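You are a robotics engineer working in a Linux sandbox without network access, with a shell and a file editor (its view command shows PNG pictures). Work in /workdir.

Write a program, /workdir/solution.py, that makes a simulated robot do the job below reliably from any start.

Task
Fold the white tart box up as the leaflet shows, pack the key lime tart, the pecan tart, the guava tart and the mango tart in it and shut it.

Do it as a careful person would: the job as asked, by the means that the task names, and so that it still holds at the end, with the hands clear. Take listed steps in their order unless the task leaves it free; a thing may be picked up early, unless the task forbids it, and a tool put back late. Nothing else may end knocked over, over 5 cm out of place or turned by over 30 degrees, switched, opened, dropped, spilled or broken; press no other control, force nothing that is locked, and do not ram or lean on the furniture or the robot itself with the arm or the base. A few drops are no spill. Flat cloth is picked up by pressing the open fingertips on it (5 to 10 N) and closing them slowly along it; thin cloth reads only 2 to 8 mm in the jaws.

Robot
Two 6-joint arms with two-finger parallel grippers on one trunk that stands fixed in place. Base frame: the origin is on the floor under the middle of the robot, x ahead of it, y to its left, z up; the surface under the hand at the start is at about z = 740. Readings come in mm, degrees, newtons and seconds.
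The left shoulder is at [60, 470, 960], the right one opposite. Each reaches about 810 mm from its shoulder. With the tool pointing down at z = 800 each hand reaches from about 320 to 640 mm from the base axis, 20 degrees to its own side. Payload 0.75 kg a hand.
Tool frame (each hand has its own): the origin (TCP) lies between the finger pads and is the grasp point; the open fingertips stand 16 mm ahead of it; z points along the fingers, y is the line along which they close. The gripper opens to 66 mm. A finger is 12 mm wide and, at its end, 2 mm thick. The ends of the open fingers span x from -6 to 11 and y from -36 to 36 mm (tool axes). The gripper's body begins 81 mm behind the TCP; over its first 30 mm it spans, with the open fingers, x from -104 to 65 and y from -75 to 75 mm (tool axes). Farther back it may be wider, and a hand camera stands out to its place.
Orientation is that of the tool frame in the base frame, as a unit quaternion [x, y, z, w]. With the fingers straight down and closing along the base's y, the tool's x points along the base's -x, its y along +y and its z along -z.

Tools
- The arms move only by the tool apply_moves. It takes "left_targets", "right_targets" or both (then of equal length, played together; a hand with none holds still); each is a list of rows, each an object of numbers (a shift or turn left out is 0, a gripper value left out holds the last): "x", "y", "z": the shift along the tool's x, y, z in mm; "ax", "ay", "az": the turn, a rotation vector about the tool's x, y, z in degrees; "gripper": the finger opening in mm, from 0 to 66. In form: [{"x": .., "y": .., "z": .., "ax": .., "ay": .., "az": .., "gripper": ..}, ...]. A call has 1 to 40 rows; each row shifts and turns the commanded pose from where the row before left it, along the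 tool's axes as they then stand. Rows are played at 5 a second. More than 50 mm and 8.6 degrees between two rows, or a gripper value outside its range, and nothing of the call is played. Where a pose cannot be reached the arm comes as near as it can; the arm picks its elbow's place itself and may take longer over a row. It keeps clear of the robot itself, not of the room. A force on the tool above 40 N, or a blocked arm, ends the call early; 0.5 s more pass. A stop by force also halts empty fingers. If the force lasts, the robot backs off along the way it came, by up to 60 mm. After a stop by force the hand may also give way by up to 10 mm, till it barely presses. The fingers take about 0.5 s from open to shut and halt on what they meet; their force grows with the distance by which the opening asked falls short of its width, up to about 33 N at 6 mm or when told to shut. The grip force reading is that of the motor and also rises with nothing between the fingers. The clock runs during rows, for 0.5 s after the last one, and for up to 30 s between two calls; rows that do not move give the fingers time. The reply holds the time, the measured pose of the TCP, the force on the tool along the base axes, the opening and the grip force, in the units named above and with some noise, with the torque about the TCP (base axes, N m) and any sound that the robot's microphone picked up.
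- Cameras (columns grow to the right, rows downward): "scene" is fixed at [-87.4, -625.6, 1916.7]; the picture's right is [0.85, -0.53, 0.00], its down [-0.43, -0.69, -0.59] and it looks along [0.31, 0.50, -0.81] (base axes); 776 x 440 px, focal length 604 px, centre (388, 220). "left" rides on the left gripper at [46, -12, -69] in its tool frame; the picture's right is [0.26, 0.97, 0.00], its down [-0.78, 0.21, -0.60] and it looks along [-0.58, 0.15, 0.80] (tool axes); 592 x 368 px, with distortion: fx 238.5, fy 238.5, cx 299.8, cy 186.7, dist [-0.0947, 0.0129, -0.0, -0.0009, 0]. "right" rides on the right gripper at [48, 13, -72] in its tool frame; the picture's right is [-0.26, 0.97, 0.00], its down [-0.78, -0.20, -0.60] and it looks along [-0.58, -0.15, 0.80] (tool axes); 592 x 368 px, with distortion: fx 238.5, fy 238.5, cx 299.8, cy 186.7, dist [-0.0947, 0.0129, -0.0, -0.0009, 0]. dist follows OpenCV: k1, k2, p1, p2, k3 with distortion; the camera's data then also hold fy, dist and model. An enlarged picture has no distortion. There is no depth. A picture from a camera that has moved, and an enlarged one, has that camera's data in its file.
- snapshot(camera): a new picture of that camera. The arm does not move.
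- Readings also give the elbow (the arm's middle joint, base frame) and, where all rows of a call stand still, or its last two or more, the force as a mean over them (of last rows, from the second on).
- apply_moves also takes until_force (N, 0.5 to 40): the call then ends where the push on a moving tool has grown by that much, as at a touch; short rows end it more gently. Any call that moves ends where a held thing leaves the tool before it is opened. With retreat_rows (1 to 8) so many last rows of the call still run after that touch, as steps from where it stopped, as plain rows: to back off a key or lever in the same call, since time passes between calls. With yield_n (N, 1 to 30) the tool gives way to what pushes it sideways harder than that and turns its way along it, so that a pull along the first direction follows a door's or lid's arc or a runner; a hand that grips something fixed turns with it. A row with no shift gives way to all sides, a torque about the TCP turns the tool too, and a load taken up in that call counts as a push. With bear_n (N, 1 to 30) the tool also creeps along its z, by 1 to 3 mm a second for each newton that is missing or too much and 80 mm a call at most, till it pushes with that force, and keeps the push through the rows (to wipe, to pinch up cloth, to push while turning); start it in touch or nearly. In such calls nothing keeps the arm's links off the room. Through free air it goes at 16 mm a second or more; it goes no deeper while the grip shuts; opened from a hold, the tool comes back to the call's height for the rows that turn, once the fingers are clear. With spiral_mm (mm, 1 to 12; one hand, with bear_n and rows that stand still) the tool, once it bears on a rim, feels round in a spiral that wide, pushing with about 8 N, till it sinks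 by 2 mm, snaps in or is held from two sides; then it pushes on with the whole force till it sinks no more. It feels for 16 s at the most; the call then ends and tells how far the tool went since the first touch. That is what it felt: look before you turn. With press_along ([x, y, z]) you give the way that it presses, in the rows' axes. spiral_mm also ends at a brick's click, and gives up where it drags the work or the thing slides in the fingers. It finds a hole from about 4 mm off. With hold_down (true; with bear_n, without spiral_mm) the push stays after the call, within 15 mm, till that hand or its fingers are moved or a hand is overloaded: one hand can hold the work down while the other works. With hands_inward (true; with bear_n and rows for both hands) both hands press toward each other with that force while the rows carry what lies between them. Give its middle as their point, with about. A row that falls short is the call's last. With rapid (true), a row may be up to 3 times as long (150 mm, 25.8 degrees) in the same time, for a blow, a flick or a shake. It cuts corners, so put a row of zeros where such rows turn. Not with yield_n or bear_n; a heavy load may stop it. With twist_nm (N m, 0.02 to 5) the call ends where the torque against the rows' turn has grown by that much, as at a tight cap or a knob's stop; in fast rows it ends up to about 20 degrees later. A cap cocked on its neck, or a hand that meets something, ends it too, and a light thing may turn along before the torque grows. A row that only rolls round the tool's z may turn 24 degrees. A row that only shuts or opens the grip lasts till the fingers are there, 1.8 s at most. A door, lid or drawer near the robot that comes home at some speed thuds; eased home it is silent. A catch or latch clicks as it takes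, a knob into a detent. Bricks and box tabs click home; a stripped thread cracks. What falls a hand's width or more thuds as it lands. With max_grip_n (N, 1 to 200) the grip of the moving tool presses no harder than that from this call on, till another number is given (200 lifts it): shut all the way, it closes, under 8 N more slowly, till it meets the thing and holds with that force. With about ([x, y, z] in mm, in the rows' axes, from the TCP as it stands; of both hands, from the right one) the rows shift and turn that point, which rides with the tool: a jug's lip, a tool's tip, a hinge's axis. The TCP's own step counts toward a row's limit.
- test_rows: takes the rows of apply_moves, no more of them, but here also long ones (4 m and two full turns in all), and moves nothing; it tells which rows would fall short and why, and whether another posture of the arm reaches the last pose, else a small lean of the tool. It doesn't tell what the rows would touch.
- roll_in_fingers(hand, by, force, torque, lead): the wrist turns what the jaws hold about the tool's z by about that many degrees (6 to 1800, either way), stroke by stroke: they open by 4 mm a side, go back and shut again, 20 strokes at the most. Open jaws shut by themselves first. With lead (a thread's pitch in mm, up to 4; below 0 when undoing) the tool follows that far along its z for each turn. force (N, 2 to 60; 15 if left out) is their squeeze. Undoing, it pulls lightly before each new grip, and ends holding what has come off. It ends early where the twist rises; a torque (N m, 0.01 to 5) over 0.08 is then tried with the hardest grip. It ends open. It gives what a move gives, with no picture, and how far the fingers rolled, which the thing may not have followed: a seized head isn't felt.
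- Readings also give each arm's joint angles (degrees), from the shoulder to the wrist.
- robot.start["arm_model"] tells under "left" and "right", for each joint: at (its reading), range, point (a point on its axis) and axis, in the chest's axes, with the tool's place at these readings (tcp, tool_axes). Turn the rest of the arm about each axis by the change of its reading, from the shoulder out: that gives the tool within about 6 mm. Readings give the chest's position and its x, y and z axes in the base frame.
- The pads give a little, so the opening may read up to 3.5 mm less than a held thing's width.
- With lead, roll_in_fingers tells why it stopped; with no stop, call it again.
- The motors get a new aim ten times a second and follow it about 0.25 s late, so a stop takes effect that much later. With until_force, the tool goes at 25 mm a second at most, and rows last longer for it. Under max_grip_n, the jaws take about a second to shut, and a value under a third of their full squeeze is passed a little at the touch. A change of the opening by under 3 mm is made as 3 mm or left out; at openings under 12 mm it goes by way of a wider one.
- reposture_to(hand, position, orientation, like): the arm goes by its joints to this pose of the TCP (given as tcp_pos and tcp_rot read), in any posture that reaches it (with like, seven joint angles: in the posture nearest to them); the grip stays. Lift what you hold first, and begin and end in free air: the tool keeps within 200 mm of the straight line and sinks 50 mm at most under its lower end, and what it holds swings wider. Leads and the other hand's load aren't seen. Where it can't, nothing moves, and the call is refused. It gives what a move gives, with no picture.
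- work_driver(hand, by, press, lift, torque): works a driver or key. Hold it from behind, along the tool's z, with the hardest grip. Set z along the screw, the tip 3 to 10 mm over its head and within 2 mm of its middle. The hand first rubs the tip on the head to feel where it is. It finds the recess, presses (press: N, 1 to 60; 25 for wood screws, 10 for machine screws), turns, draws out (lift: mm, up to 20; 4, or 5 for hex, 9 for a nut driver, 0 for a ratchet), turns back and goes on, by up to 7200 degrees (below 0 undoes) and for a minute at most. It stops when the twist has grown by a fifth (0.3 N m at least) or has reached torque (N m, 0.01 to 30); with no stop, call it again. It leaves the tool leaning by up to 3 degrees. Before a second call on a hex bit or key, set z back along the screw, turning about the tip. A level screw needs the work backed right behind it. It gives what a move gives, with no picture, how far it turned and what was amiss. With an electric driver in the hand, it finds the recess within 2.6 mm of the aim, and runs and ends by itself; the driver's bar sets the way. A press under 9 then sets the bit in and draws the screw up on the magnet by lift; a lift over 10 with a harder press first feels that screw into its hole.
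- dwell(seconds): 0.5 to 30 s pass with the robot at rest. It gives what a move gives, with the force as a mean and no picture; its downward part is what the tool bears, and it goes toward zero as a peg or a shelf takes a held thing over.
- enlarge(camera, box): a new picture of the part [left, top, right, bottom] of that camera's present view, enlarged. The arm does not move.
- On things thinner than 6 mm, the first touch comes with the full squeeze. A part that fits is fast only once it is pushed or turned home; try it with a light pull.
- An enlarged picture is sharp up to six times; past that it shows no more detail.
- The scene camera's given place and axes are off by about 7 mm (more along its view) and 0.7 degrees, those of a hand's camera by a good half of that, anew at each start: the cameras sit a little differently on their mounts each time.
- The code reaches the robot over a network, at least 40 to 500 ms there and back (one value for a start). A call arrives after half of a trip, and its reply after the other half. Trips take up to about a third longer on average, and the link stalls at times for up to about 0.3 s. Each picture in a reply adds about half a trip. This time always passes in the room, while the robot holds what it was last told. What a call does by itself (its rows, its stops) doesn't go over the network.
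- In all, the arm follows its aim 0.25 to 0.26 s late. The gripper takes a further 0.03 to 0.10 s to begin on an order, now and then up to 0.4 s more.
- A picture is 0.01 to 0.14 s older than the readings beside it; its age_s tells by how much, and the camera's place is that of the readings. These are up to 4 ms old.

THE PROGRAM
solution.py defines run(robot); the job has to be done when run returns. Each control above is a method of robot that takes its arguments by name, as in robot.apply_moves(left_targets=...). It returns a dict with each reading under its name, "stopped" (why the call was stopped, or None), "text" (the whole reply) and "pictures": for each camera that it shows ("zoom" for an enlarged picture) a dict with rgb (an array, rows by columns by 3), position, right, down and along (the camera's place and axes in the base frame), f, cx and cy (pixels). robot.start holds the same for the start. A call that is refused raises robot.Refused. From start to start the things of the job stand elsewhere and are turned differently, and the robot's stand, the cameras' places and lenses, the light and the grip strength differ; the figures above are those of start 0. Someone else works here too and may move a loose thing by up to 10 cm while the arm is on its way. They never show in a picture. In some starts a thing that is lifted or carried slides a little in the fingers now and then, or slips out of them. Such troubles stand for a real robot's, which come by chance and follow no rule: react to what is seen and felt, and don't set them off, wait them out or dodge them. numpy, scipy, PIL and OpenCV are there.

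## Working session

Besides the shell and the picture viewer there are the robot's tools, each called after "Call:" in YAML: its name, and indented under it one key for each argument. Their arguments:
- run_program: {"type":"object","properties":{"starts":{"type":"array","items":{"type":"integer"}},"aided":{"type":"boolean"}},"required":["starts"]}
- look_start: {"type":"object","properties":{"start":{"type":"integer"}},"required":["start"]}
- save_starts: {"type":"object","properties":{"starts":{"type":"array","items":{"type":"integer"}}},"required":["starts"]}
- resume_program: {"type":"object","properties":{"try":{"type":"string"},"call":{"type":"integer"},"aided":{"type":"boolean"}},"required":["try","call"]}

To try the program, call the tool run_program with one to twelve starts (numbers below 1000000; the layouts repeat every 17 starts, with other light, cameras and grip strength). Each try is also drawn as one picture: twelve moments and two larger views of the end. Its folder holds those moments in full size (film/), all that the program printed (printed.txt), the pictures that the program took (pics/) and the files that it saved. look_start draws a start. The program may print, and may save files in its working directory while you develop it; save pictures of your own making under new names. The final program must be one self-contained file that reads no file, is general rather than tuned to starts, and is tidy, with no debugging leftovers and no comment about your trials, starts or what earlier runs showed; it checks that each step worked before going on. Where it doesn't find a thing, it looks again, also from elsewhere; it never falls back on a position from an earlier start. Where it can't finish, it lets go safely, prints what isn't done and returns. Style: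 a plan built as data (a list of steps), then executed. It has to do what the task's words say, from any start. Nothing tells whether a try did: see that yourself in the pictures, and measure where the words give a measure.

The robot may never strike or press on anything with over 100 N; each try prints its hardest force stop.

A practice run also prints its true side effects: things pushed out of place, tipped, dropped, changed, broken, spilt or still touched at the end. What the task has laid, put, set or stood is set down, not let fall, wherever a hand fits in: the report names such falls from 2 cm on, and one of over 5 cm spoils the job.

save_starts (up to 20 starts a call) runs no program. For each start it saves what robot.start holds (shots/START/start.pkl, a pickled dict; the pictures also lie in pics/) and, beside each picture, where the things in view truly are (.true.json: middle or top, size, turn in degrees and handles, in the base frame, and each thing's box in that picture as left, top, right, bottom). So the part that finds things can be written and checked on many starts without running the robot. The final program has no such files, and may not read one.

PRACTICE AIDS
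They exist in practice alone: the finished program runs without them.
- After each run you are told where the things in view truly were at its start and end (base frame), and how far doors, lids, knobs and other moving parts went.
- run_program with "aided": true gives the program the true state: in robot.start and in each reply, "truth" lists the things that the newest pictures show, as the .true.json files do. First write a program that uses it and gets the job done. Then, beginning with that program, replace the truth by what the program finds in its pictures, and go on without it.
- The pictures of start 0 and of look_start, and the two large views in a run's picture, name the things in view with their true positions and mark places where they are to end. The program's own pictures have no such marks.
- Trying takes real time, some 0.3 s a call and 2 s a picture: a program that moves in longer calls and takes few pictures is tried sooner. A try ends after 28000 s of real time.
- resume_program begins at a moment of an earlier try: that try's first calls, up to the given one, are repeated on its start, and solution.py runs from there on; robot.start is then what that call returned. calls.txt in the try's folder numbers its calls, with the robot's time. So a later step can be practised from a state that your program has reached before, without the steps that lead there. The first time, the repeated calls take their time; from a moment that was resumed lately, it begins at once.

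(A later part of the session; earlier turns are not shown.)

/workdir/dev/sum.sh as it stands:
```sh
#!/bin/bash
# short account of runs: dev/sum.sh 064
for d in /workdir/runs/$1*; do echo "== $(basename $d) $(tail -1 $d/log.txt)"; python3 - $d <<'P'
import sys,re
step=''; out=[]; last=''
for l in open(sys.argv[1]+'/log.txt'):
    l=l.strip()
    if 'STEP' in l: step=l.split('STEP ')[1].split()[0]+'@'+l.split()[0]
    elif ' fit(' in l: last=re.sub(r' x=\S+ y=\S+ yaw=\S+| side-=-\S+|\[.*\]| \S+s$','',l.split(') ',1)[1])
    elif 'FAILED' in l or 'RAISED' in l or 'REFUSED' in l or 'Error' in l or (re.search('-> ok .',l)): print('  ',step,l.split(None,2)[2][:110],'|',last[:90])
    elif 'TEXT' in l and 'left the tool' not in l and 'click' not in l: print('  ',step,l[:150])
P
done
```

```bash
cd /workdir; ls runs | tail -20; sed -n '/STEP 28/,$p' runs/064_start8*/log.txt | cut -c1-230 | head -60
```

```text
054_start13
055_start13
056_start13
057_start13
058_start13
059_start13
060_start13
061_start0
061_start14
062_start0
062_start13
063_start13
064_start0
064_start11
064_start14
064_start15
064_start16
064_start3
064_start8
065_start0
#506 t=1081 STEP 28 shut the lid
#507 t=1087    go R [  42.4 -396.6  300.6] e=[0.8 0.9 0.6] w=66.1 | x=349 y=17 yaw=-9
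#508 t=1091    go R [  4.  -79.8  97.5] e=[ 1.  -2.1 -0.1] w=0.0 | x=349 y=17 yaw=-9
#509 t=1091   refine box right 0.55/50 [351.4  19.2  -8.7] moved [0.8 0.  0.2] err lid=-3.2 side-=-3.8 x=+2.2 y=+1.8 yaw=+0.6
#510 t=1092    go R [  2.5 -79.4  67.5] e=[-0.5 -1.6 -1. ] w=0.0 | x=349 y=17 yaw=-9
#511 t=1094    go R [  3.5 -77.4  55.6] e=[ 0.5  0.3 -1.9] w=0.0 | x=349 y=17 yaw=-9
#512 t=1100    go L [  2.1 337.9 137.9] e=[-0.9 -0.6 -1.4] w=0.0 | x=349 y=17 yaw=-9
#513 t=1102    go L [  3.3 203.5  63.1] e=[ 0.3  0.8 -1.5] w=0.0 | x=349 y=17 yaw=-9
#514 t=1108    go L [ 4.9 -2.6 98.7] e=[ 1.9  2.9 -0.1] w=0.0 | back=90 lid=62 x=349 y=17 yaw=-9
#516 t=1114    go R [  3.1 -69.8 134.5] e=[ 0.1 -0.7 -0.2] w=50.4 | back=90 lid=62 x=349 y=16 yaw=-10
#517 t=1117    go R [  3.5 -60.8 107.2] e=[ 0.5 -0.6 -0.5] w=44.8 | back=87 lid=70 flap=62 x=349 y=16 yaw=-10
#518 t=1119    go L [  4.  100.1  41.8] e=[ 1.   0.1 -0.2] w=0.0 | back=87 lid=70 flap=62 x=349 y=16 yaw=-10
#519 t=1120    go L [ 3.9 85.8 42.1] e=[0.9 0.8 0.1] w=0.0 | back=87 lid=70 flap=62 x=349 y=16 yaw=-10
#520 t=1124    go L [ 3.9 83.3 41.3] e=[ 0.9 -1.7 -0.7] w=0.0 R [  3.3 -51.8  74.8] e=[0.3 2.5 1.8] w=35.3 | back=87 lid=79 flap=109 x=349 y=17 yaw=-10
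#521 t=1126    go L [ 4.7 83.4 41.4] e=[ 1.7 -1.6 -0.6] w=0.0 R [  3.1 -71.9  86.8] e=[0.1 6.1 8. ] w=66.1 | back=87 lid=77 flap=91 x=348 y=9 yaw=-10
#522 t=1128    go R [  4.2 -69.9  85.9] e=[ 1.2 10.4 29.3] w=64.1 | inner=86 back=86 lid=78 flap=90 x=348 y=9 yaw=-10
#524 t=1135    go L [  2.3 131.3  69.6] e=[-0.7  1.3 -0.4] w=0.0 R [  4.4 -79.8 123.9] e=[ 1.4  0.5 -0.7] w=66.1 | rim=95 inner=84 back=86 lid=78 flap=90 x=349 y=6 yaw=-10
#525 t=1138    go R [  42.9 -134.7  143.9] e=[-0.2 -0.1 -0.1] w=66.1 | rim=95 inner=84 lid=78 x=349 y=6 yaw=-10
#526 t=1140    go L [ 12.   88.2 174.2] e=[-0.6  0.2 -0.4] w=65.8 | rim=95 inner=84 lid=78 x=349 y=6 yaw=-10
#528 t=1140   fit(44) 0.90/192 x=350.6 y=7.8 yaw=-8.9 back=86.1 lid=78.2 ['128/0.91', '85/0.88'] err rim=-4.0 inner=+5.6 ear++=+2.6 x=+1.8 y=+1.7 yaw=+0.6 1.5s
#528 t=1140   -> FAILED 
#528 t=1140 STEP 28 shut the lid
#529 t=1146    go L [-77.9 364.7 300.1] e=[-0.2  0.1  0.1] w=65.8 | inner=84 x=349 y=6 yaw=-10
#530 t=1149    go R [  39.8 -385.8  298.6] e=[ 0.3  0.6 -1.4] w=66.1 | inner=84 x=349 y=6 yaw=-10
#531 t=1154    go R [  4.3 -79.   96.1] e=[ 1.3 -1.3 -1.4] w=0.0 | inner=84 x=349 y=6 yaw=-10
#532 t=1154   refine box right 1.00/46 [350.6   7.9  -8.9] moved [ 0.   0.1 -0. ] err rim=-4.0 inner=+5.6 side+=-3.0 ear++=+2.6 x=+1.7 y=+1.8 yaw=+0.7
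#533 t=1155    go R [  3.5 -78.1  69. ] e=[ 0.5 -0.3  0.5] w=0.0 | inner=84 x=349 y=6 yaw=-10
#534 t=1157    go R [  2.9 -77.5  55.2] e=[-0.1  0.2 -2.3] w=0.0 | inner=84 back=46 side-=90 x=349 y=6 yaw=-10
#535 t=1162    go L [   7.6 -110.8  180.1] e=[ 4.6  5.4 12.4] w=0.0 | rim=95 inner=84 side-=90 x=352 y=4 yaw=-10
#536 t=1164 TEXT ['the left wrist leant on something, up to 4 N']
#536 t=1164    go L [-0.4 18.7 87.4] e=[-3.4 -2.3 -8.3] w=0.0 | inner=84 back=5 side-=90 x=352 y=4 yaw=-10
#537 t=1168    go L [ 2.3 -6.5 96.5] e=[-0.7 -0.9 -2.3] w=0.0 | inner=85 back=6 side-=90 x=352 y=4 yaw=-10
#539 t=1175    go R [  4.1 -70.5 134.9] e=[ 1.1 -1.4  0.2] w=50.1 | inner=85 back=29 ear++=84 side-=90 ear-+=84 x=341 y=-45 yaw=-10
#540 t=1177    go R [  3.4 -60.1 108.3] e=[0.4 0.1 0.6] w=45.1 | inner=85 back=17 ear++=82 side-=90 ear-+=82 x=345 y=-17 yaw=-10
#541 t=1179    go L [ 2.6 99.2 40.6] e=[-0.4 -0.8 -1.4] w=0.0 | inner=85 back=17 lid=24 ear++=82 ear-+=82 x=344 y=-16 yaw=-10
#542 t=1180    go L [ 2.5 84.7 40.5] e=[-0.5 -0.3 -1.5] w=0.0 | inner=85 back=16 lid=27 ear++=82 ear-+=82 x=344 y=-17 yaw=-10
#543 t=1184    go L [ 3.2 80.7 41.5] e=[ 0.2 -4.3 -0.5] w=0.0 R [  1.2 -49.9  76.5] e=[-1.8  4.4  3.5] w=35.3 | inner=85 back=7 lid=29 ear++=81 ear-+=81 x=348 y=13 yaw=-10
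#544 t=1186    go L [ 4.  81.3 40.9] e=[ 1.  -3.7 -1.1] w=0.0 R [  3.7 -77.   79.7] e=[0.7 1.  0.9] w=66.1 | inner=85 back=7 lid=29 ear++=81 ear-+=81 x=348 y=13 yaw=-10
#545 t=1188    go R [  3.1 -80.1  56.6] e=[0.1 0.2 0. ] w=66.1 | inner=85 back=7 lid=29 ear++=81 ear-+=81 x=348 y=13 yaw=-10
#547 t=1195    go L [  1.7 130.   68.6] e=[-1.3  0.  -1.4] w=0.0 R [  4.6 -79.3 125.1] e=[1.6 1.  0.5] w=66.1 | inner=85 back=6 lid=28 ear++=81 ear-+=81 x=348 y=13 yaw=-10
#548 t=1197    go R [  42.  -134.2  143.9] e=[-1.   0.5 -0.2] w=66.1 | back=6 lid=28 flap=56 ear++=81 ear-+=81 x=348 y=13 yaw=-10
#549 t=1200    go L [ 12.6  87.6 173.5] e=[-0.1 -0.4 -1.1] w=65.8 | inner=85 back=6 lid=28 ear++=81 ear-+=81 x=348 y=13 yaw=-10
#551 t=1200   fit(44) 0.71/170 x=350.7 y=14.7 yaw=-9.0 back=92.9 lid=85.5 ['53/0.48', '48/0.71'] err rim=-3.4 inner=+5.0 back=+87.4 lid=+57.3 flap=+33.6 ear++=+11.4 ear-+=+9.0 x=+2.4 y=+1.5 yaw=+0.8 1.6s
#551 t=1200   fit(150) 0.71/173 x=350.6 y=14.1 yaw=-9.0 back=92.7 lid=85.6 ['54/0.47', '47/0.65'] err rim=-3.4 inner=+5.0 back=+87.2 lid=+57.4 flap=+33.6 ear++=+11.4 ear-+=+9.0 x=+2.3 y=+0.9 yaw=+0.8 1.9s
#552 t=1206    go R [ 104.4 -119.7  182.3] e=[ 0.6 -0.9 -1.3] w=66.1 | back=6 lid=28 flap=56 ear++=81 ear-+=81 x=348 y=13 yaw=-10
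#553 t=1208    go L [-30.5  58.3 232.4] e=[ 1.  -0.4  1.7] w=65.8 | inner=85 lid=28 ear++=81 side-=90 ear-+=81 x=348 y=13 yaw=-10
#555 t=1208   fit(44) 0.57/164 x=350.4 y=15.0 yaw=-9.0 back=91.8 lid=87.8 ['39/0.36', '39/0.36'] err rim=-3.4 inner=+5.0 back=+86.3 lid=+59.6 flap=+33.6 side+=-3.4 ear++=+11.4 side-=-5.8 ear-+=+9.0 x=+2.1 y=+1.8 yaw=+0.8 1.5s
#555 t=1208   fit(150) 0.57/165 x=350.4 y=14.8 yaw=-9.0 back=91.9 lid=87.7 ['40/0.37', '40/0.37'] err rim=-3.4 inner=+5.0 back=+86.4 lid=+59.5 flap=+33.6 side+=-3.4 ear++=+11.4 side-=-5.8 ear-+=+9.0 x=+2.1 y=+1.7 yaw=+0.8 1.8s
#556 t=1215    go R [ -36.2 -137.6  246. ] e=[0.4 0.4 0.2] w=66.1 | inner=85 lid=28 flap=56 ear++=81 side-=90 ear-+=81 x=348 y=13 yaw=-10
#557 t=1220    go L [ 43.8 108.  267.3] e=[ 0.7  0.6 -1.1] w=65.8 | inner=85 lid=28 flap=56 ear++=81 x=348 y=13 yaw=-10
#559 t=1220   fit(44) 0.67/193 x=351.2 y=14.8 yaw=-9.1 back=90.2 lid=88.2 ['55/0.47', '54/0.47'] err rim=-3.3 inner=+5.0 lid=+60.0 flap=+33.6 ear++=+11.4 side-=-5.3 ear-+=+9.1 x=+2.9 y=+1.9 yaw=+0.8 1.4s
#559 t=1220   fit(150) 0.68/181 x=351.5 y=14.6 yaw=-9.1 back=90.0 lid=88.7 ['57/0.52', '56/0.52'] err rim=-3.3 inner=+5.0 lid=+60.5 flap=+33.6 ear++=+11.4 side-=-5.6 ear-+=+9.1 x=+3.2 y=+1.6 yaw=+0.8 1.8s
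#559 t=1220 RAISED the box cannot be made out
#559 t=1220 STEP 28 shut the lid
#560 t=1227    go R [  2.7 -77.2  98.2] e=[-0.3  0.5  0.6] w=0.0 | inner=85 back=6 ear++=81 side-=90 ear-+=81 x=348 y=13 yaw=-10
#561 t=1227   refine box right 0.47/21 [351.6  14.4  -9.1] moved [ 1.1  6.6 -0.2] err rim=-3.4 inner=+5.0 back=+84.5 lid=+61.8 flap=+33.6 side+=-2.8 ear++=+11.4 side-=-7.0 ear-+=+9.0 x=+3.3 y=+1.2 yaw=+0.7
#562 t=1228    go R [  4.5 -76.8  70.1] e=[1.5 0.9 1.6] w=0.0 | inner=85 back=6 ear++=81 side-=90 ear-+=81 x=348 y=13 yaw=-10
#563 t=1230    go R [  2.9 -77.6  54.1] e=[-0.1  0.1 -3.4] w=0.0 | inner=85 back=6 ear++=81 side-=90 ear-+=81 x=348 y=13 yaw=-10
#565 t=1242    go L [   7.1 -138.6  110.6] e=[4.1 4.5 3.4] w=0.0 | inner=85 back=6 ear++=81 side-=90 ear-+=81 x=348 y=13 yaw=-10
#566 t=1244    go L [ 2.3  7.9 71. ] e=[-0.7 -0.6 -4. ] w=0.0 | inner=85 back=6 ear++=81 side-=90 ear-+=81 x=348 y=13 yaw=-10
```

```bash
cd /workdir; cat dev/env.py; cat /tmp/t8.py; cat dev/mock.py
```

```text
import glob,pickle,json,sys,time,os
exec(''.join(open(f).read() for f in sorted(glob.glob('/workdir/src/*.py'))))
np.set_printoptions(precision=1,suppress=True,linewidth=190)
def fmt(st): return ' '.join(f"{k if isinstance(k,str) else k[0]+''.join('+' if v>0 else '-' for v in k[1:])}={v:.1f}" for k,v in st.items() if isinstance(v,(int,float,np.floating)))
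def draw(view,items,k=1):
    im=np.ascontiguousarray(view.rgb[:,:,::-1].astype(np.uint8)); im[view.open==0]=im[view.open==0]//2+np.array([60,0,0],np.uint8)
    im=cv2.resize(im,None,fx=k,fy=k)
    for thing,st in items:
        ch=thing.choose(view,st); uv,n=view.edges(*thing.place(st,ch)); ok=view.shows(uv)
        if not ok.any(): continue
        f,m=view.match(thing.feature,uv[ok],n[ok],2)
        for p,g in zip(uv[ok],f&(np.linalg.norm(m-uv[ok],axis=1)<1.5)): cv2.circle(im,tuple(np.rint((p+.5)*k-.5).astype(int).tolist()),1,(0,255,0) if g else (255,0,255),-1)
    return im
def sheet(ims,cols,fn='/tmp/a.png',scale=1):
    ims=[cv2.resize(i,None,fx=scale,fy=scale,interpolation=cv2.INTER_AREA) for i in ims]; ims+=[ims[0]*0]*(-len(ims)%cols)
    cv2.imwrite(fn,np.vstack([np.hstack(ims[i:i+cols]) for i in range(0,len(ims),cols)]))
def load(run,n):
    d=pickle.load(open(glob.glob(f'/workdir/runs/{run}*/view{n:04d}.pkl')[0],'rb')); v=View.__new__(View); v.__dict__.update(d['v'],rgb=d['rgb'].astype(np.float32),maps={}); d['view']=v; return d
def views_of(run): return [int(f[-8:-4]) for f in sorted(glob.glob(f'/workdir/runs/{run}*/view*.pkl'))]
import pickle,numpy as np
np.set_printoptions(precision=2,suppress=True,linewidth=200)
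rows=[r for r in pickle.load(open('/tmp/tarts.pkl','rb')) if len(r[3])>=20 and len(r[4])>=10 and r[2] not in (538,464,469)]
def feat(f,c):
    c=np.percentile(c,60,axis=0); s=c[0]-c[2]
    return np.array([np.median(f[:,0]-f[:,1])/s,np.percentile(f[:,1]-f[:,2],25)/s,np.percentile(f[:,0],75)/c[0],np.percentile(f[:,1]-f[:,2],85)/s])
M={}
for n in ('key lime','pecan','guava','mango'):
    F=np.array([feat(*r[3:]) for r in rows if r[0]==n]); M[n]=np.median(F,0); print(n,len(F),F.min(0),np.median(F,0),F.max(0))
m=[]
for r in rows:
    f=feat(*r[3:]); d={n:np.linalg.norm(f-M[n]) for n in M}; o=min(v for n,v in d.items() if n!=r[0]); m.append((round(o-d[r[0]],2),r[:3],f))
for x in sorted(m,key=lambda x:x[0])[:6]: print(x)
# offline run of the planner with ideal perception: python3 dev/mock.py layout...
exec(open('/workdir/dev/env.py').read())
import traceback
L=pickle.load(open('/workdir/dev/layouts.pkl','rb')); V='-v' in sys.argv
class Mock:
    class Refused(Exception): pass
    def __init__(s,k): s.start=pickle.load(open(f'/workdir/shots/{k}/start.pkl','rb')); s.t=0
    def apply_moves(s,**kw):
        for h in SIDES:
            for r in kw.get(h+'_targets',[]):
                assert np.linalg.norm([r[k] for k in 'xyz'])<=50 and np.linalg.norm([r[k] for k in('ax','ay','az')])<=8.6
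                if 'gripper' in r: J.arms[h].width=43 if kw.get('max_grip_n')==3.5 else r['gripper']
        J.clicks+=kw.get('max_grip_n')==10; s.t+=0.2*len(kw.get('left_targets') or kw['right_targets'])+0.9
        return dict(stopped=None,text='heard: click' if kw.get('max_grip_n')==10 else '')
    def dwell(s,seconds): s.t+=seconds; return {}
def learn(s): s.q_read=s.q
Arm.learn=learn
_rows=Arm.rows
def rows(s,path):
    out=_rows(s,path)
    if S['free']:
        return out
    o=J.other(s.side); things=[PLATE]+(leaflet_solids(J.leaflet) if J.leaflet else [])
    for r,st in out[::3]+out[-1:]:
        own=s.solids(st[0],r.get('gripper'))
        for n,g in (('fixed',gap(own,things)),('arms',gap(own,o.solids()) if not S['both'] else 99),('turn',spare_turn(st[0]))):
            if g<S['min'].get(n,(99,))[0]: S['min'][n]=(round(g),S['step'])
    return out
Arm.rows=rows
_go=Rig.go
def go(s,aims,*a,**k): S['both']=len(aims)>1; _go(s,aims,*a,**k)
Rig.go=go
def look(s,creases=()):
    eyes=ON_LID if 20<s.box['back']<70 else ON_BASE; o=placed(s.box)[1]
    for side,(eye,t) in eyes.items():
        s.vantage(side,o+eye,o+t); d=np.linalg.norm(s.arms[side].camera(s.arms[side].q)[0]-o-eye)
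        if d>5 and V: print('    vantage off',side,round(d))
    s.robot.t+=2
Job.look=look; Job.glance=lambda s,side:None; Rig.view=lambda s,*a:None
_drag=Job.drag; _carry=Job.carry
def drag(s,goal):
    _drag(s,goal); d=goal-spot(s.box); s.box=posed(spot(s.box)+unit(d)*min(np.linalg.norm(d),110)*0.8,s.box); S['moves'].append('d')
    if V: print('    drag',pose_of(s.box))
def carry(s,goal,st):
    _carry(s,goal,st); S['moves'].append('c')
    if V: print('    carry',goal)
Job.drag,Job.carry=drag,carry
_route=Job.route
def route(s,room,goal):
    m,p=_route(s,room,goal)
    if V and len(p)>8: print('    route',round(m),np.array(p)[::2].round().astype(int).tolist())
    return m,p
Job.route=route
def find_leaflet(j): j.leaflet=L[K]['leaflet']
def find_blank(j): j.box={**dict.fromkeys(BOX.names[1:],0.),**L[K]['box']}
def calibrate_arms(j,n):
    ms=[]
    for side,arm in j.arms.items():
        j.retire(j.other(side).side)
        for q in varied_poses(j,side,n):
            j.travel(side,Aim(*arm.tip(q),66)); v=View.__new__(View); v.side,v.q=side,q; ms.append(Match(v,0,0,0,0))
            if '-c' in sys.argv: print('    cal',side,q.round(),(arm.camera(q)[0]-placed(j.box)[1]).round())
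    j.sightings.append((j.box,ms))
def measure_leaflet(j):
    R,origin=placed(j.leaflet); [j.view_from('left',(300,origin[1]+y,1000),origin+R@(40,y,80)) for y in (-90,90)]
def find_tin(j):
    next(over_tin(j)); j.tin=j.tin or dict(L[K]['tin']); j.tin_home=j.tin_home or j.tin
def refine(thing,views,state,*a): return Fit(state,1,99,[])
def find_tarts(view,around,spread):
    R,o=placed(J.tin); return [dict(posed((*(o+R@(x,y,0))[:2],0)),flavour=n) for (n,_),(x,y) in zip(TARTS,((-41,-41),(41,-41),(41,41),(-41,41)))]
SURVEY=[s._replace(act=globals().get(s.act.__name__,s.act)) for s in SURVEY]
_attempt=attempt
def attempt(j,step):
    S['step']=step.name
    if V: print(step.name,round(j.robot.t))
    return _attempt(j,step)
for K in [int(a) for a in sys.argv[1:] if a[0]!='-']:
    S=dict(min={},free='-f' in sys.argv,moves=[],step=''); t=time.time(); J=Job(Mock(K))
    ok=execute(J,SURVEY) and execute(J,plan(1 if abs(wrap(J.box['yaw']))<90 else -1))
    print(K,ok,round(J.robot.t),'s sim',round(time.time()-t),'s cpu',''.join(S['moves']),S['min'],flush=True)
```

```bash
cd /workdir; grep -h "refine box" runs/064_*/log.txt runs/063_*/log.txt | awk '{split($6,a,"/"); if (a[1]<0.55) print}' | cut -c1-170 | head -50; echo; grep -h -B8 "STEP 15" runs/064_start16*/log.txt | head -5;  sed -n '/STEP 15/,+14p' runs/064_start16*/log.txt | cut -c1-200 | head -40
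```

```text
#247 t=588   refine box right 0.47/30 [346.6 124.3  -1.9] moved [ 1.6  0.9 -0.4] err side-=-3.4 x=+0.0 y=+3.6 yaw=-0.1
#431 t=989   refine box right 0.47/50 [350.   19.3  -8.3] moved [-0.   1.4  0.2] err lid=-3.6 side-=-5.3 x=-1.8 y=+5.4 yaw=+0.5
#502 t=1103   refine box right 0.53/46 [350.6  18.7  -8.6] moved [ 0.6  0.8 -0.1] err back=+3.3 lid=-3.6 side-=-5.3 x=-1.1 y=+4.8 yaw=+0.2
#350 t=942   refine box right 0.53/52 [347.   20.7  -9.4] moved [ 0.   0.4 -0. ] err side-=-3.4 x=-4.5 y=-0.5 yaw=-0.3
#387 t=1026   refine box right 0.53/53 [346.8  19.5  -9.7] moved [-0.1  1.   0. ] err side-=-3.2 x=-4.7 y=-0.9 yaw=-0.2
#284 t=713   refine box right 0.44/28 [311.9 156.9 -11.9] moved [1.4 0.2 0.3] err side-=-3.3 x=+4.3 y=+0.8 yaw=+0.3
#343 t=861   refine box right 0.49/50 [346.9  16.2  -8.7] moved [-0.9 -1.1  0. ] err side-=-3.5 x=+2.4 y=+0.3 yaw=-0.2
#362 t=903   refine box right 0.54/54 [347.3  15.6  -8.7] moved [-0.1 -0.3  0. ] err side-=-3.4 x=+2.8 y=-0.6 yaw=-0.2
#473 t=1139   refine box right 0.54/52 [348.6  18.1  -9.7] moved [0.3 0.6 0.2] err back=+2.8 lid=-3.2 side-=-4.0 x=+3.1 y=+1.9 yaw=-0.0
#553 t=1278   refine box right 0.52/38 [348.4  17.7  -9.8] moved [0.1 0.2 0. ] err back=+2.8 lid=-3.2 side-=-4.0 x=+2.9 y=+1.5 yaw=-0.2
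#274 t=688   refine box right 0.18/12 [325.9 124.3 -10.4] moved [ 1.7 -1.   0.4] err x=+7.6 y=-3.9 yaw=+0.1
#282 t=703   refine box right 0.23/15 [325.2 124.3 -10.8] moved [ 1. -1. -0.] err x=+6.9 y=-3.4 yaw=-0.2
#290 t=718   refine box right 0.20/13 [326.8 126.6 -10.3] moved [2.5 1.4 0.5] err x=+8.5 y=-0.5 yaw=+0.1
#298 t=734   refine box right 0.23/15 [326.6 124.5  -9.8] moved [ 2.3 -0.8  1. ] err x=+8.3 y=-2.2 yaw=+0.8
#5 t=14   refine box left 0.39/34 [327.8  15.6  24.7] moved [-5.3  6.8  1. ] err x=+16.9 y=-37.5 yaw=+4.4
#16 t=51   refine box right 0.54/84 [302.9  39.1  14.3] moved [5.4 2.2 1.5] err x=-8.0 y=-14.0 yaw=-6.0
#22 t=66   refine box right 0.50/42 [297.2  57.   19.5] moved [ 4.   1.9 -0.3] err x=-13.7 y=+3.9 yaw=-0.8
#46 t=122   refine box left 0.52/56 [344.5 110.5  24.5] moved [8.7 2.9 1.3] err x=+7.7 y=+6.4 yaw=+1.8
#61 t=171   refine box right 0.54/57 [336.1 108.4  23.4] moved [-0.5  0.5  0. ] err x=-0.8 y=+4.4 yaw=+0.7
#255 t=662   refine box right 0.48/33 [346.2 126.7  -2.5] moved [ 0.7  1.3 -0. ] err side-=-3.5 x=+0.1 y=+4.5 yaw=+1.0
#325 t=849   refine box left 0.48/110 [341.3  58.9  -2.4] moved [-0.   6.1  0.2] err side-=-3.8 ear-+=+3.0 x=+0.6 y=+10.5 yaw=+1.4
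#374 t=966   refine box left 0.49/72 [349.1  17.1  -8.2] moved [-0.9 -2.   1.1] err side-=-3.5 ear-+=+3.4 wing-=-2.6 x=+1.0 y=+2.4 yaw=+2.0
#264 t=613   refine box right 0.29/19 [345.4 120.7  -2.6] moved [ 1.6  0.4 -0.3] err side-=-3.0 x=+1.5 y=+1.5 yaw=+0.2
#324 t=750   refine box right 0.51/49 [340.8  53.3  -3.7] moved [-0.7 -0.4  0.1] err side-=-3.5 x=-0.0 y=+1.4 yaw=+0.6
#361 t=826   refine box right 0.51/50 [341.7  55.3  -3.4] moved [-0.8  0.9  0.2] err side-=-3.7 x=+0.6 y=+2.6 yaw=+0.9
#561 t=1227   refine box right 0.47/21 [351.6  14.4  -9.1] moved [ 1.1  6.6 -0.2] err rim=-3.4 inner=+5.0 back=+84.5 lid=+61.8 flap=+33.6 side+=-2.8 ear++=+11.4 side-=-7.
#591 t=1307   refine box right 0.47/21 [351.7  14.8  -9. ] moved [ 1.1  7.  -0.2] err rim=-3.4 inner=+5.0 back=+84.8 lid=+61.8 flap=+33.6 side+=-2.8 ear++=+11.4 side-=-7.
#242 t=639   refine box right 0.43/24 [347.5 126.   -1.7] moved [2.  0.2 0. ] err side-=-3.1 x=-2.1 y=+0.9 yaw=-0.1
#300 t=795   refine box right 0.54/56 [341.3  51.   -0.8] moved [0.5 1.8 0.1] err side-=-2.8 x=-4.0 y=+1.6 yaw=-0.1
#331 t=873   refine box right 0.53/56 [350.6  20.1  -7.9] moved [ 0.4  0.8 -0.1] err side-=-3.3 x=-3.9 y=+1.2 yaw=-0.1
#349 t=912   refine box right 0.50/54 [350.8  19.4  -7.9] moved [ 0.7  1.2 -0.1] err side-=-3.9 x=-3.2 y=+1.2 yaw=-0.1
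#387 t=1005   refine box left 0.53/76 [350.8  20.4  -7.3] moved [0.4 1.4 0.5] err side-=-3.5 x=-3.7 y=+1.2 yaw=+0.5

#260 t=657    go R [   5.8 -144.4   25.7] e=[ 2.8 -1.  -4.4] w=65.9 | front=9 rim=5 x=317 y=129 yaw=-10
#261 t=661    go R [  5.2 -54.7 100.5] e=[ 2.2 -1.  -1.3] w=65.9 | front=90 rim=6 inner=4 x=317 y=129 yaw=-11
#263 t=668    go R [   6.4 -173.8  104.1] e=[3.4 1.7 2. ] w=65.5 | front=48 x=318 y=129 yaw=-11
#264 t=671    go L [ 4.6 23.6 82. ] e=[ 1.6 -1.4 -2. ] w=0.0 | front=48 x=317 y=129 yaw=-11
#265 t=674    go R [  49.1 -134.2  142.8] e=[ 1.5 -1.  -1.2] w=65.5 | x=317 y=129 yaw=-11
#268 t=676 STEP 15 roll the inner wall over
#269 t=680    go L [ 1.7 26.2 83.1] e=[-1.3  1.2 -0.9] w=0.0 | x=317 y=129 yaw=-11
#270 t=680   refine box left 0.96/51 [324.3 124.9 -11. ] moved [ 0.  -0.4 -0.2] err x=+7.0 y=-3.8 yaw=-0.3
#271 t=682    go L [ 4.2 23.4 16.7] e=[ 1.2 -1.6  1.7] w=0.0 | x=317 y=129 yaw=-11
#272 t=685    go L [ 3.2 23.   3.1] e=[ 0.2 -2.  -0.9] w=0.0 | x=318 y=128 yaw=-10
#273 t=688    go R [   3.8 -201.3   57. ] e=[0.8 1.2 1.1] w=65.5 | x=318 y=128 yaw=-10
#274 t=688   refine box right 0.18/12 [325.9 124.3 -10.4] moved [ 1.7 -1.   0.4] err x=+7.6 y=-3.9 yaw=+0.1
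#275 t=690 TEXT ['stopped in row 1 (left hand): the force on the tool passed its limit at 46 N (the readings are from after the stop); the commanded pose is now the measured one']
#275 t=690 RAISED stopped in row 1 (left hand): the force on the tool passed its limit at 46 N (the readings are from after the stop); the commanded pose is now the measured one
#275 t=690 STEP 15 roll the inner wall over
#276 t=693    go L [-40.5 251.2 297.9] e=[ 1.7 -0.1 -2.1] w=3.7 | x=318 y=128 yaw=-10
#277 t=697    go L [ 1.8 27.5 81.4] e=[-1.2  2.5 -2.6] w=0.0 | x=318 y=128 yaw=-10
#278 t=697   refine box left 0.91/42 [324.9 123.6 -11. ] moved [ 0.6 -1.7 -0.2] err x=+6.6 y=-4.3 yaw=-0.5
#279 t=699    go L [ 0.3 25.7 14.2] e=[-2.7  0.7 -0.8] w=0.0 | x=318 y=128 yaw=-10
#280 t=702    go L [ 4.3 23.9  3.1] e=[ 1.3 -1.1 -0.9] w=0.0 | x=318 y=128 yaw=-11
#283 t=705 STEP 15 roll the inner wall over
#284 t=708    go L [-44.8 252.7 298.8] e=[-2.6  1.4 -1.2] w=5.5 | x=318 y=127 yaw=-10
#285 t=712    go L [ 4.7 28.8 82.5] e=[ 1.7  3.8 -1.5] w=0.0 | x=318 y=127 yaw=-10
#286 t=712   refine box left 0.96/43 [322.9 124.3 -10.4] moved [-1.4 -1.   0.4] err x=+4.6 y=-3.1 yaw=+0.0
#287 t=714    go L [ 3.1 24.9 14.4] e=[ 0.1 -0.1 -0.6] w=0.0 | x=318 y=127 yaw=-10
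#288 t=717    go L [ 6.5 23.4  3.1] e=[ 3.5 -1.6 -0.9] w=0.0 | x=318 y=127 yaw=-10
#289 t=718    go R [   2.8 -202.2   56.1] e=[-0.2  0.3  0.2] w=65.5 | x=318 y=127 yaw=-10
#290 t=718   refine box right 0.20/13 [326.8 126.6 -10.3] moved [2.5 1.4 0.5] err x=+8.5 y=-0.5 yaw=+0.1
#291 t=720 TEXT ['stopped in row 1 (left hand): the force on the tool passed its limit at 43 N (the readings are from after the stop); the commanded pose is now the measured one']
#291 t=720 RAISED stopped in row 1 (left hand): the force on the tool passed its limit at 43 N (the readings are from after the stop); the commanded pose is now the measured one
#291 t=720 STEP 15 roll the inner wall over
#292 t=724    go L [-44.2 252.  298.8] e=[-2.1  0.7 -1.2] w=4.4 | x=318 y=127 yaw=-10
#293 t=728    go L [ 1.8 27.8 81.4] e=[-1.2  2.8 -2.6] w=0.0 | x=318 y=127 yaw=-10
#294 t=728   refine box left 0.94/46 [325. 123. -11.] moved [ 0.8 -2.3 -0.2] err x=+6.7 y=-4.2 yaw=-0.6
#295 t=730    go L [ 0.9 27.7 11.3] e=[-2.1  2.7 -3.7] w=0.0 | x=318 y=127 yaw=-10
```

```bash
cd /workdir; dev/sum.sh 064; dev/sum.sh 063; sed -n '/STEP 21/,/STEP 23/p' runs/064_start0*/log.txt | cut -c1-210
```

```text
== 064_start0 #555 t=1242 END 31
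   22@#349 -> FAILED | 0.73/319 wing-=50.9  err ear--=-4.9 wing-=-2.8
   28@#499 RAISED the box cannot be made out | 0.58/262 back=23.8 lid=87.2  err back=-28.3 lid=+34.0 flap=+44.8 ear--=-5.2
   28@#529 #535 t=1198 TEXT ['stopped in row 6 (left hand): the force on the tool passed its limit at 40 N (the readings are from after the stop); the commanded 
   28@#529 -> ok stopped in row 6 (left hand): the force on the tool passed its limit at 40 N (the readings are from afte | 0.66/147 back=90.3 lid=88.6  err front=+2.7 rim=-3.5 inner=+4.6 back=+77.8 lid=+54.5 flap=
== 064_start11 #142 t=397 END 9
   9@#84 #104 t=298 TEXT ["left hand out of reach, approached as far as the arm can: row 3 (row 3: the arm would meet the robot's body; short by 5.0 mm and 0.0
   9@#84 #105 t=299 TEXT ["left hand out of reach, approached as far as the arm can: row 1 (row 1: the arm would meet the robot's body; short by 10.0 mm and 1.
   9@#84 RAISED left hand out of reach, approached as far as the arm can: row 1 (row 1: the arm would meet the robot's  | 0.99/269  err
   9@#105 -> FAILED the box seems to have moved | 0.96/312  err
   9@#113 #133 t=370 TEXT ["left hand out of reach, approached as far as the arm can: row 3 (row 3: the arm would meet the robot's body; short by 6.0 mm and 0.0
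   9@#113 #134 t=371 TEXT ["left hand out of reach, approached as far as the arm can: row 1 (row 1: the arm would meet the robot's body; short by 9.0 mm and 1.0
   9@#113 RAISED left hand out of reach, approached as far as the arm can: row 1 (row 1: the arm would meet the robot's  | 0.95/241  err
   9@#134 -> FAILED the box seems to have moved | 0.96/303  err
== 064_start14 #541 t=1324 END 26
   26@#485 -> FAILED | 0.76/373 flap=53.9  err
   26@#505 -> FAILED the guava tart is not to be seen | 0.76/373 flap=53.9  err
   26@#517 -> FAILED the guava tart is not to be seen | 0.76/373 flap=53.9  err
   26@#529 -> FAILED the guava tart is not to be seen | 0.76/373 flap=53.9  err
== 064_start15 #596 t=1377 END 31
== 064_start16 #306 t=748 END 15
   15@#268 #275 t=690 TEXT ['stopped in row 1 (left hand): the force on the tool passed its limit at 46 N (the readings are from after the stop); the commanded p
   15@#268 RAISED stopped in row 1 (left hand): the force on the tool passed its limit at 46 N (the readings are from aft | 0.80/274 front=49.0  err
   15@#275 #283 t=705 TEXT ['stopped in row 1 (left hand): the force on the tool passed its limit at 43 N (the readings are from after the stop); the commanded p
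   15@#275 RAISED stopped in row 1 (left hand): the force on the tool passed its limit at 43 N (the readings are from aft | 0.80/274 front=49.0  err
   15@#283 #291 t=720 TEXT ['stopped in row 1 (left hand): the force on the tool passed its limit at 43 N (the readings are from after the stop); the commanded p
   15@#283 RAISED stopped in row 1 (left hand): the force on the tool passed its limit at 43 N (the readings are from aft | 0.80/274 front=49.0  err
   15@#291 -> FAILED the box seems to have moved | 0.79/274  err
== 064_start3 #511 t=1256 END 31
== 064_start8 #615 t=1363 END 31
   15@#245 -> FAILED the box seems to have moved | 0.88/300  err
   28@#506 -> FAILED | 0.90/192 back=86.1 lid=78.2  err rim=-4.0 inner=+5.6 ear++=+2.6
   28@#528 #536 t=1164 TEXT ['the left wrist leant on something, up to 4 N']
   28@#528 RAISED the box cannot be made out | 0.68/181 back=90.0 lid=88.7  err rim=-3.3 inner=+5.0 lid=+60.5 flap=+33.6 ear++=+11.4 ear-
   28@#559 RAISED the box cannot be made out | 0.71/214 back=90.3 lid=87.7  err rim=-3.3 inner=+5.0 lid=+59.5 flap=+33.6 ear++=+11.4 ear-
   28@#589 #595 t=1322 TEXT ['stopped in row 6 (right hand): the force on the tool passed its limit at 40 N (the readings are from after the stop) (hand on the o
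   28@#589 -> ok stopped in row 6 (right hand): the force on the tool passed its limit at 40 N (the readings are from aft | 0.70/195 back=91.2 lid=87.2  err rim=-3.2 inner=+4.9 lid=+58.4 flap=+33.6 ear++=+11.4 ear-
== 063_start13 #528 t=1299 END 31
   22@#364 -> FAILED | 0.76/311 wing-=51.4  err wing-=-3.3
#332 t=783 STEP 21 crease a wing
#333 t=787    go R [ 0.1 33.4 84.6] e=[ 0.1 -0.  -1.5] w=65.9 | x=341 y=50 yaw=-1
#334 t=787   refine box right 0.60/57 [339.7  56.6  -0.5] moved [1.  2.2 0.4] err side-=-2.9 x=-0.9 y=+6.1 yaw=+0.7
#335 t=789    go R [-1.1 32.7 15.7] e=[-1.1 -0.8 -1.4] w=65.9 | x=341 y=50 yaw=-1
#336 t=791    go R [-1.3 33.9  3.5] e=[-1.3  0.4 -2.6] w=65.9 | x=341 y=52 yaw=-1
#337 t=793    go L [122.6 284.9 178.2] e=[-2.2 -2.1  2.3] w=65.9 | x=341 y=52 yaw=-1
#338 t=793   refine box left 0.73/160 [341.2  58.1  -0.8] moved [2.5 3.8 0.1] err side-=-2.9 x=-0.1 y=+6.2 yaw=+0.6
#339 t=795    go L [127.1 223.4  96.1] e=[ 2.3 -0.7  0.5] w=65.9 | x=342 y=52 yaw=-1
#340 t=798    go L [ 93.2 173.5 135. ] e=[ 1.1  1.2 -1.1] w=65.9 | back=50 lid=4 x=342 y=52 yaw=-1
#341 t=802    go L [ 69.4 174.1 136.8] e=[2.5 2.3 0.3] w=25.3 | back=50 lid=4 wing+=137 x=341 y=53 yaw=-1
#342 t=808    go L [ 66.8 173.5 137.2] e=[-0.1  1.7  0.7] w=12.6 | back=52 lid=4 wing+=160 x=341 y=53 yaw=-0
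#343 t=810    go L [ 64.3 172.4 137. ] e=[-2.6  0.6  0.5] w=59.5 | back=45 lid=4 wing+=93 x=341 y=53 yaw=-0
#344 t=812    go L [ 91.3 225.6 225.4] e=[0.7 1.  0.7] w=65.6 | wing+=93 x=341 y=53 yaw=-0
#345 t=815    go R [-0.5 33.7 87.9] e=[-0.5  0.3  1.8] w=65.9 | wing+=93 x=341 y=53 yaw=-1
#346 t=818    go R [ 25.8 -81.2 189.9] e=[-0.3  0.1  1.2] w=65.9 | lid=3 x=341 y=53 yaw=-1
#347 t=821    go L [ 22.7 176.8 307.1] e=[ 0.9 -1.8  0.9] w=65.6 | lid=3 x=341 y=53 yaw=-1
#349 t=821   fit(44) 0.84/328 x=339.2 y=56.9 yaw=-0.2 wing+=92.7 ['60/1.00'] err lid=-2.8 side-=-3.2 wing-=-2.9 x=-1.4 y=+4.1 yaw=+0.4 0.7s
#349 t=821   -> ok 
#349 t=821 STEP 22 crease a wing
#349 t=821 CARRY [339.2  56.9  -0.2] -> [350.   18.   -8.7]
#350 t=826    go R [ -11.  -435.3  296.9] e=[-3.3  1.6 -3.1] w=65.9 | x=341 y=53 yaw=-1
#351 t=830    go L [90.3 31.4 92.2] e=[-1.1  1.4  0.7] w=49.6 | x=341 y=53 yaw=-1
#352 t=830   refine box left 0.66/57 [338.7  55.4  -0.5] moved [-0.5 -1.5 -0.3] err lid=-2.8 side-=-3.2 wing-=-2.9 x=-2.0 y=+2.5 yaw=+0.2
#353 t=832    go L [90.7 30.3 30. ] e=[-0.7  0.3 -3.5] w=49.6 | x=341 y=53 yaw=-1
#354 t=833    go L [90.  30.8 28.9] e=[-1.4  0.8 -4.6] w=1.8 | x=339 y=53 yaw=-1
#355 t=835    go L [106.2 -20.   32.5] e=[ 0.4  2.7 -1. ] w=1.8 | x=352 y=15 yaw=-8
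#356 t=836    go L [91.4 32.  32.5] e=[-0.  2. -1.] w=35.8 | x=352 y=15 yaw=-8
#357 t=838    go L [93.4 30.9 92.8] e=[2.  0.9 1.3] w=35.8 | x=352 y=15 yaw=-8
#358 t=842    go R [   5.2 -100.1  167.6] e=[ 2.9 -0.3 -1. ] w=65.9 | x=352 y=15 yaw=-8
#359 t=844    go L [ -2.9 166.3 305.8] e=[ 0.8 -1.1 -2.1] w=65.8 | x=352 y=15 yaw=-8
#361 t=844   fit(44) 0.86/334 x=350.8 y=18.2 yaw=-7.8 [] err wing-=-3.1 x=-0.9 y=+3.6 yaw=+0.4 0.7s
#362 t=852    go R [ 0.  31.9 84.4] e=[ 0.  -1.6 -1.6] w=65.9 | x=352 y=15 yaw=-8
#363 t=852   refine box right 0.61/69 [350.8  19.7  -7.5] moved [-0.1  1.4  0.3] err wing-=-3.1 x=-1.0 y=+5.0 yaw=+0.6
#364 t=854    go R [-0.3 33.9 17.2] e=[-0.3  0.4  0.1] w=65.9 | x=352 y=15 yaw=-8
#365 t=856    go R [-1.2 33.1  3.5] e=[-1.2 -0.3 -2.6] w=65.9 | x=352 y=15 yaw=-8
#366 t=860    go L [-120.4  283.9  185.1] e=[1.8 0.9 2.6] w=65.8 | x=352 y=15 yaw=-8
#367 t=860   refine box left 0.70/111 [352.9  18.   -6.9] moved [ 2.1 -0.2  0.8] err wing-=-3.1 x=+1.2 y=+3.1 yaw=+1.2
#368 t=862    go L [-124.9  221.8  101.1] e=[-2.7  0.6 -0.2] w=65.8 | x=352 y=15 yaw=-8
#369 t=864    go L [-89.5 168.9 141.7] e=[-0.5 -0.2  0.7] w=65.8 | back=50 x=352 y=15 yaw=-8
#370 t=868    go L [-58.  172.6 139.8] e=[3.3 1.1 0.6] w=26.9 | back=61 lid=6 x=352 y=15 yaw=-8
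#371 t=874    go L [-56.5 171.8 139.4] e=[4.9 0.4 0.2] w=12.8 | back=59 lid=6 x=352 y=15 yaw=-8
#372 t=876    go L [-56.6 171.9 138.8] e=[ 4.8  0.5 -0.4] w=59.8 | back=64 lid=6 x=352 y=15 yaw=-8
#373 t=878    go L [-87.6 219.1 230.2] e=[-1.8 -2.5  1. ] w=65.8 | x=352 y=15 yaw=-8
#374 t=881    go R [ 0.7 34.4 88.7] e=[0.7 1.  2.7] w=65.9 | x=352 y=15 yaw=-8
#375 t=883    go R [ 29.8 -69.7 195.7] e=[ 0.3  1.5 -1.4] w=65.9 | wing-=54 x=352 y=15 yaw=-8
#376 t=886    go L [  0.9 179.7 304.8] e=[ 0.7 -0.2 -1.4] w=65.8 | wing-=54 x=352 y=15 yaw=-8
#378 t=886   fit(44) 0.73/319 x=349.4 y=17.4 yaw=-8.1 wing-=50.9 ['38/0.97'] err side-=-3.5 ear--=-4.9 wing-=-2.8 x=-2.4 y=+2.9 yaw=+0.1 1.7s
#378 t=886   -> FAILED 
#378 t=886 STEP 22 crease a wing
#379 t=890    go R [ 1.5 33.6 84.4] e=[ 1.5  0.1 -1.6] w=65.9 | ear--=90 x=352 y=15 yaw=-8
#380 t=890   refine box right 0.66/73 [349.8  19.3  -8. ] moved [0.4 1.9 0.1] err side-=-3.5 ear--=-4.9 x=-2.0 y=+4.6 yaw=+0.2
#381 t=892    go R [ 0.1 33.7 16.8] e=[ 0.1  0.3 -0.3] w=65.9 | ear--=90 x=352 y=15 yaw=-8
#382 t=894    go R [-0.4 32.8  3.4] e=[-0.4 -0.6 -2.6] w=65.9 | ear--=90 x=352 y=15 yaw=-8
#383 t=898    go L [-121.9  281.3  187.5] e=[0.4 1.9 0.8] w=65.8 | ear--=90 x=352 y=15 yaw=-8
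#384 t=898   refine box left 0.74/113 [352.5  17.5  -7. ] moved [3.2 0.  1.1] err side-=-3.5 ear--=-4.9 x=+0.8 y=+2.8 yaw=+1.2
#385 t=901    go L [-121.8  219.1  104.7] e=[ 0.5 -0.5  0.6] w=65.8 | x=352 y=15 yaw=-8
#386 t=903    go L [-90.4 167.2 142.2] e=[-1.4  0.7 -0.3] w=65.8 | back=51 x=352 y=15 yaw=-8
#387 t=907    go L [-61.7 169.  139.4] e=[-0.3  0.1 -1.4] w=25.9 | back=50 wing-=137 x=352 y=14 yaw=-8
#388 t=913    go L [-59.2 168.4 139.6] e=[ 2.2 -0.6 -1.2] w=11.4 | back=53 wing-=162 x=352 y=14 yaw=-8
#389 t=915    go L [-57.5 168.7 140.7] e=[ 3.9 -0.2 -0.1] w=60.5 | back=46 wing-=95 x=352 y=14 yaw=-9
#390 t=917    go L [-83.3 216.9 231.1] e=[ 2.5 -0.1 -0.9] w=65.9 | x=352 y=14 yaw=-9
#391 t=920    go R [ 0.8 32.8 86.7] e=[ 0.8 -0.6  0.6] w=65.9 | x=352 y=14 yaw=-8
#392 t=921    go R [ 29.  -70.8 200.6] e=[-0.9  0.1  3.5] w=65.9 | x=352 y=14 yaw=-9
#393 t=925    go L [ -1.2 180.3 304.4] e=[-0.3  0.4 -1.8] w=65.9 | x=352 y=14 yaw=-9
#395 t=925   fit(44) 0.70/306 x=349.5 y=16.9 yaw=-8.3 wing-=95.0 ['21/0.60'] err side-=-3.5 ear--=-5.6 x=-2.1 y=+3.1 yaw=+0.3 0.6s
#395 t=925   -> ok 
#395 t=925 STEP 23 fold the flap in
```

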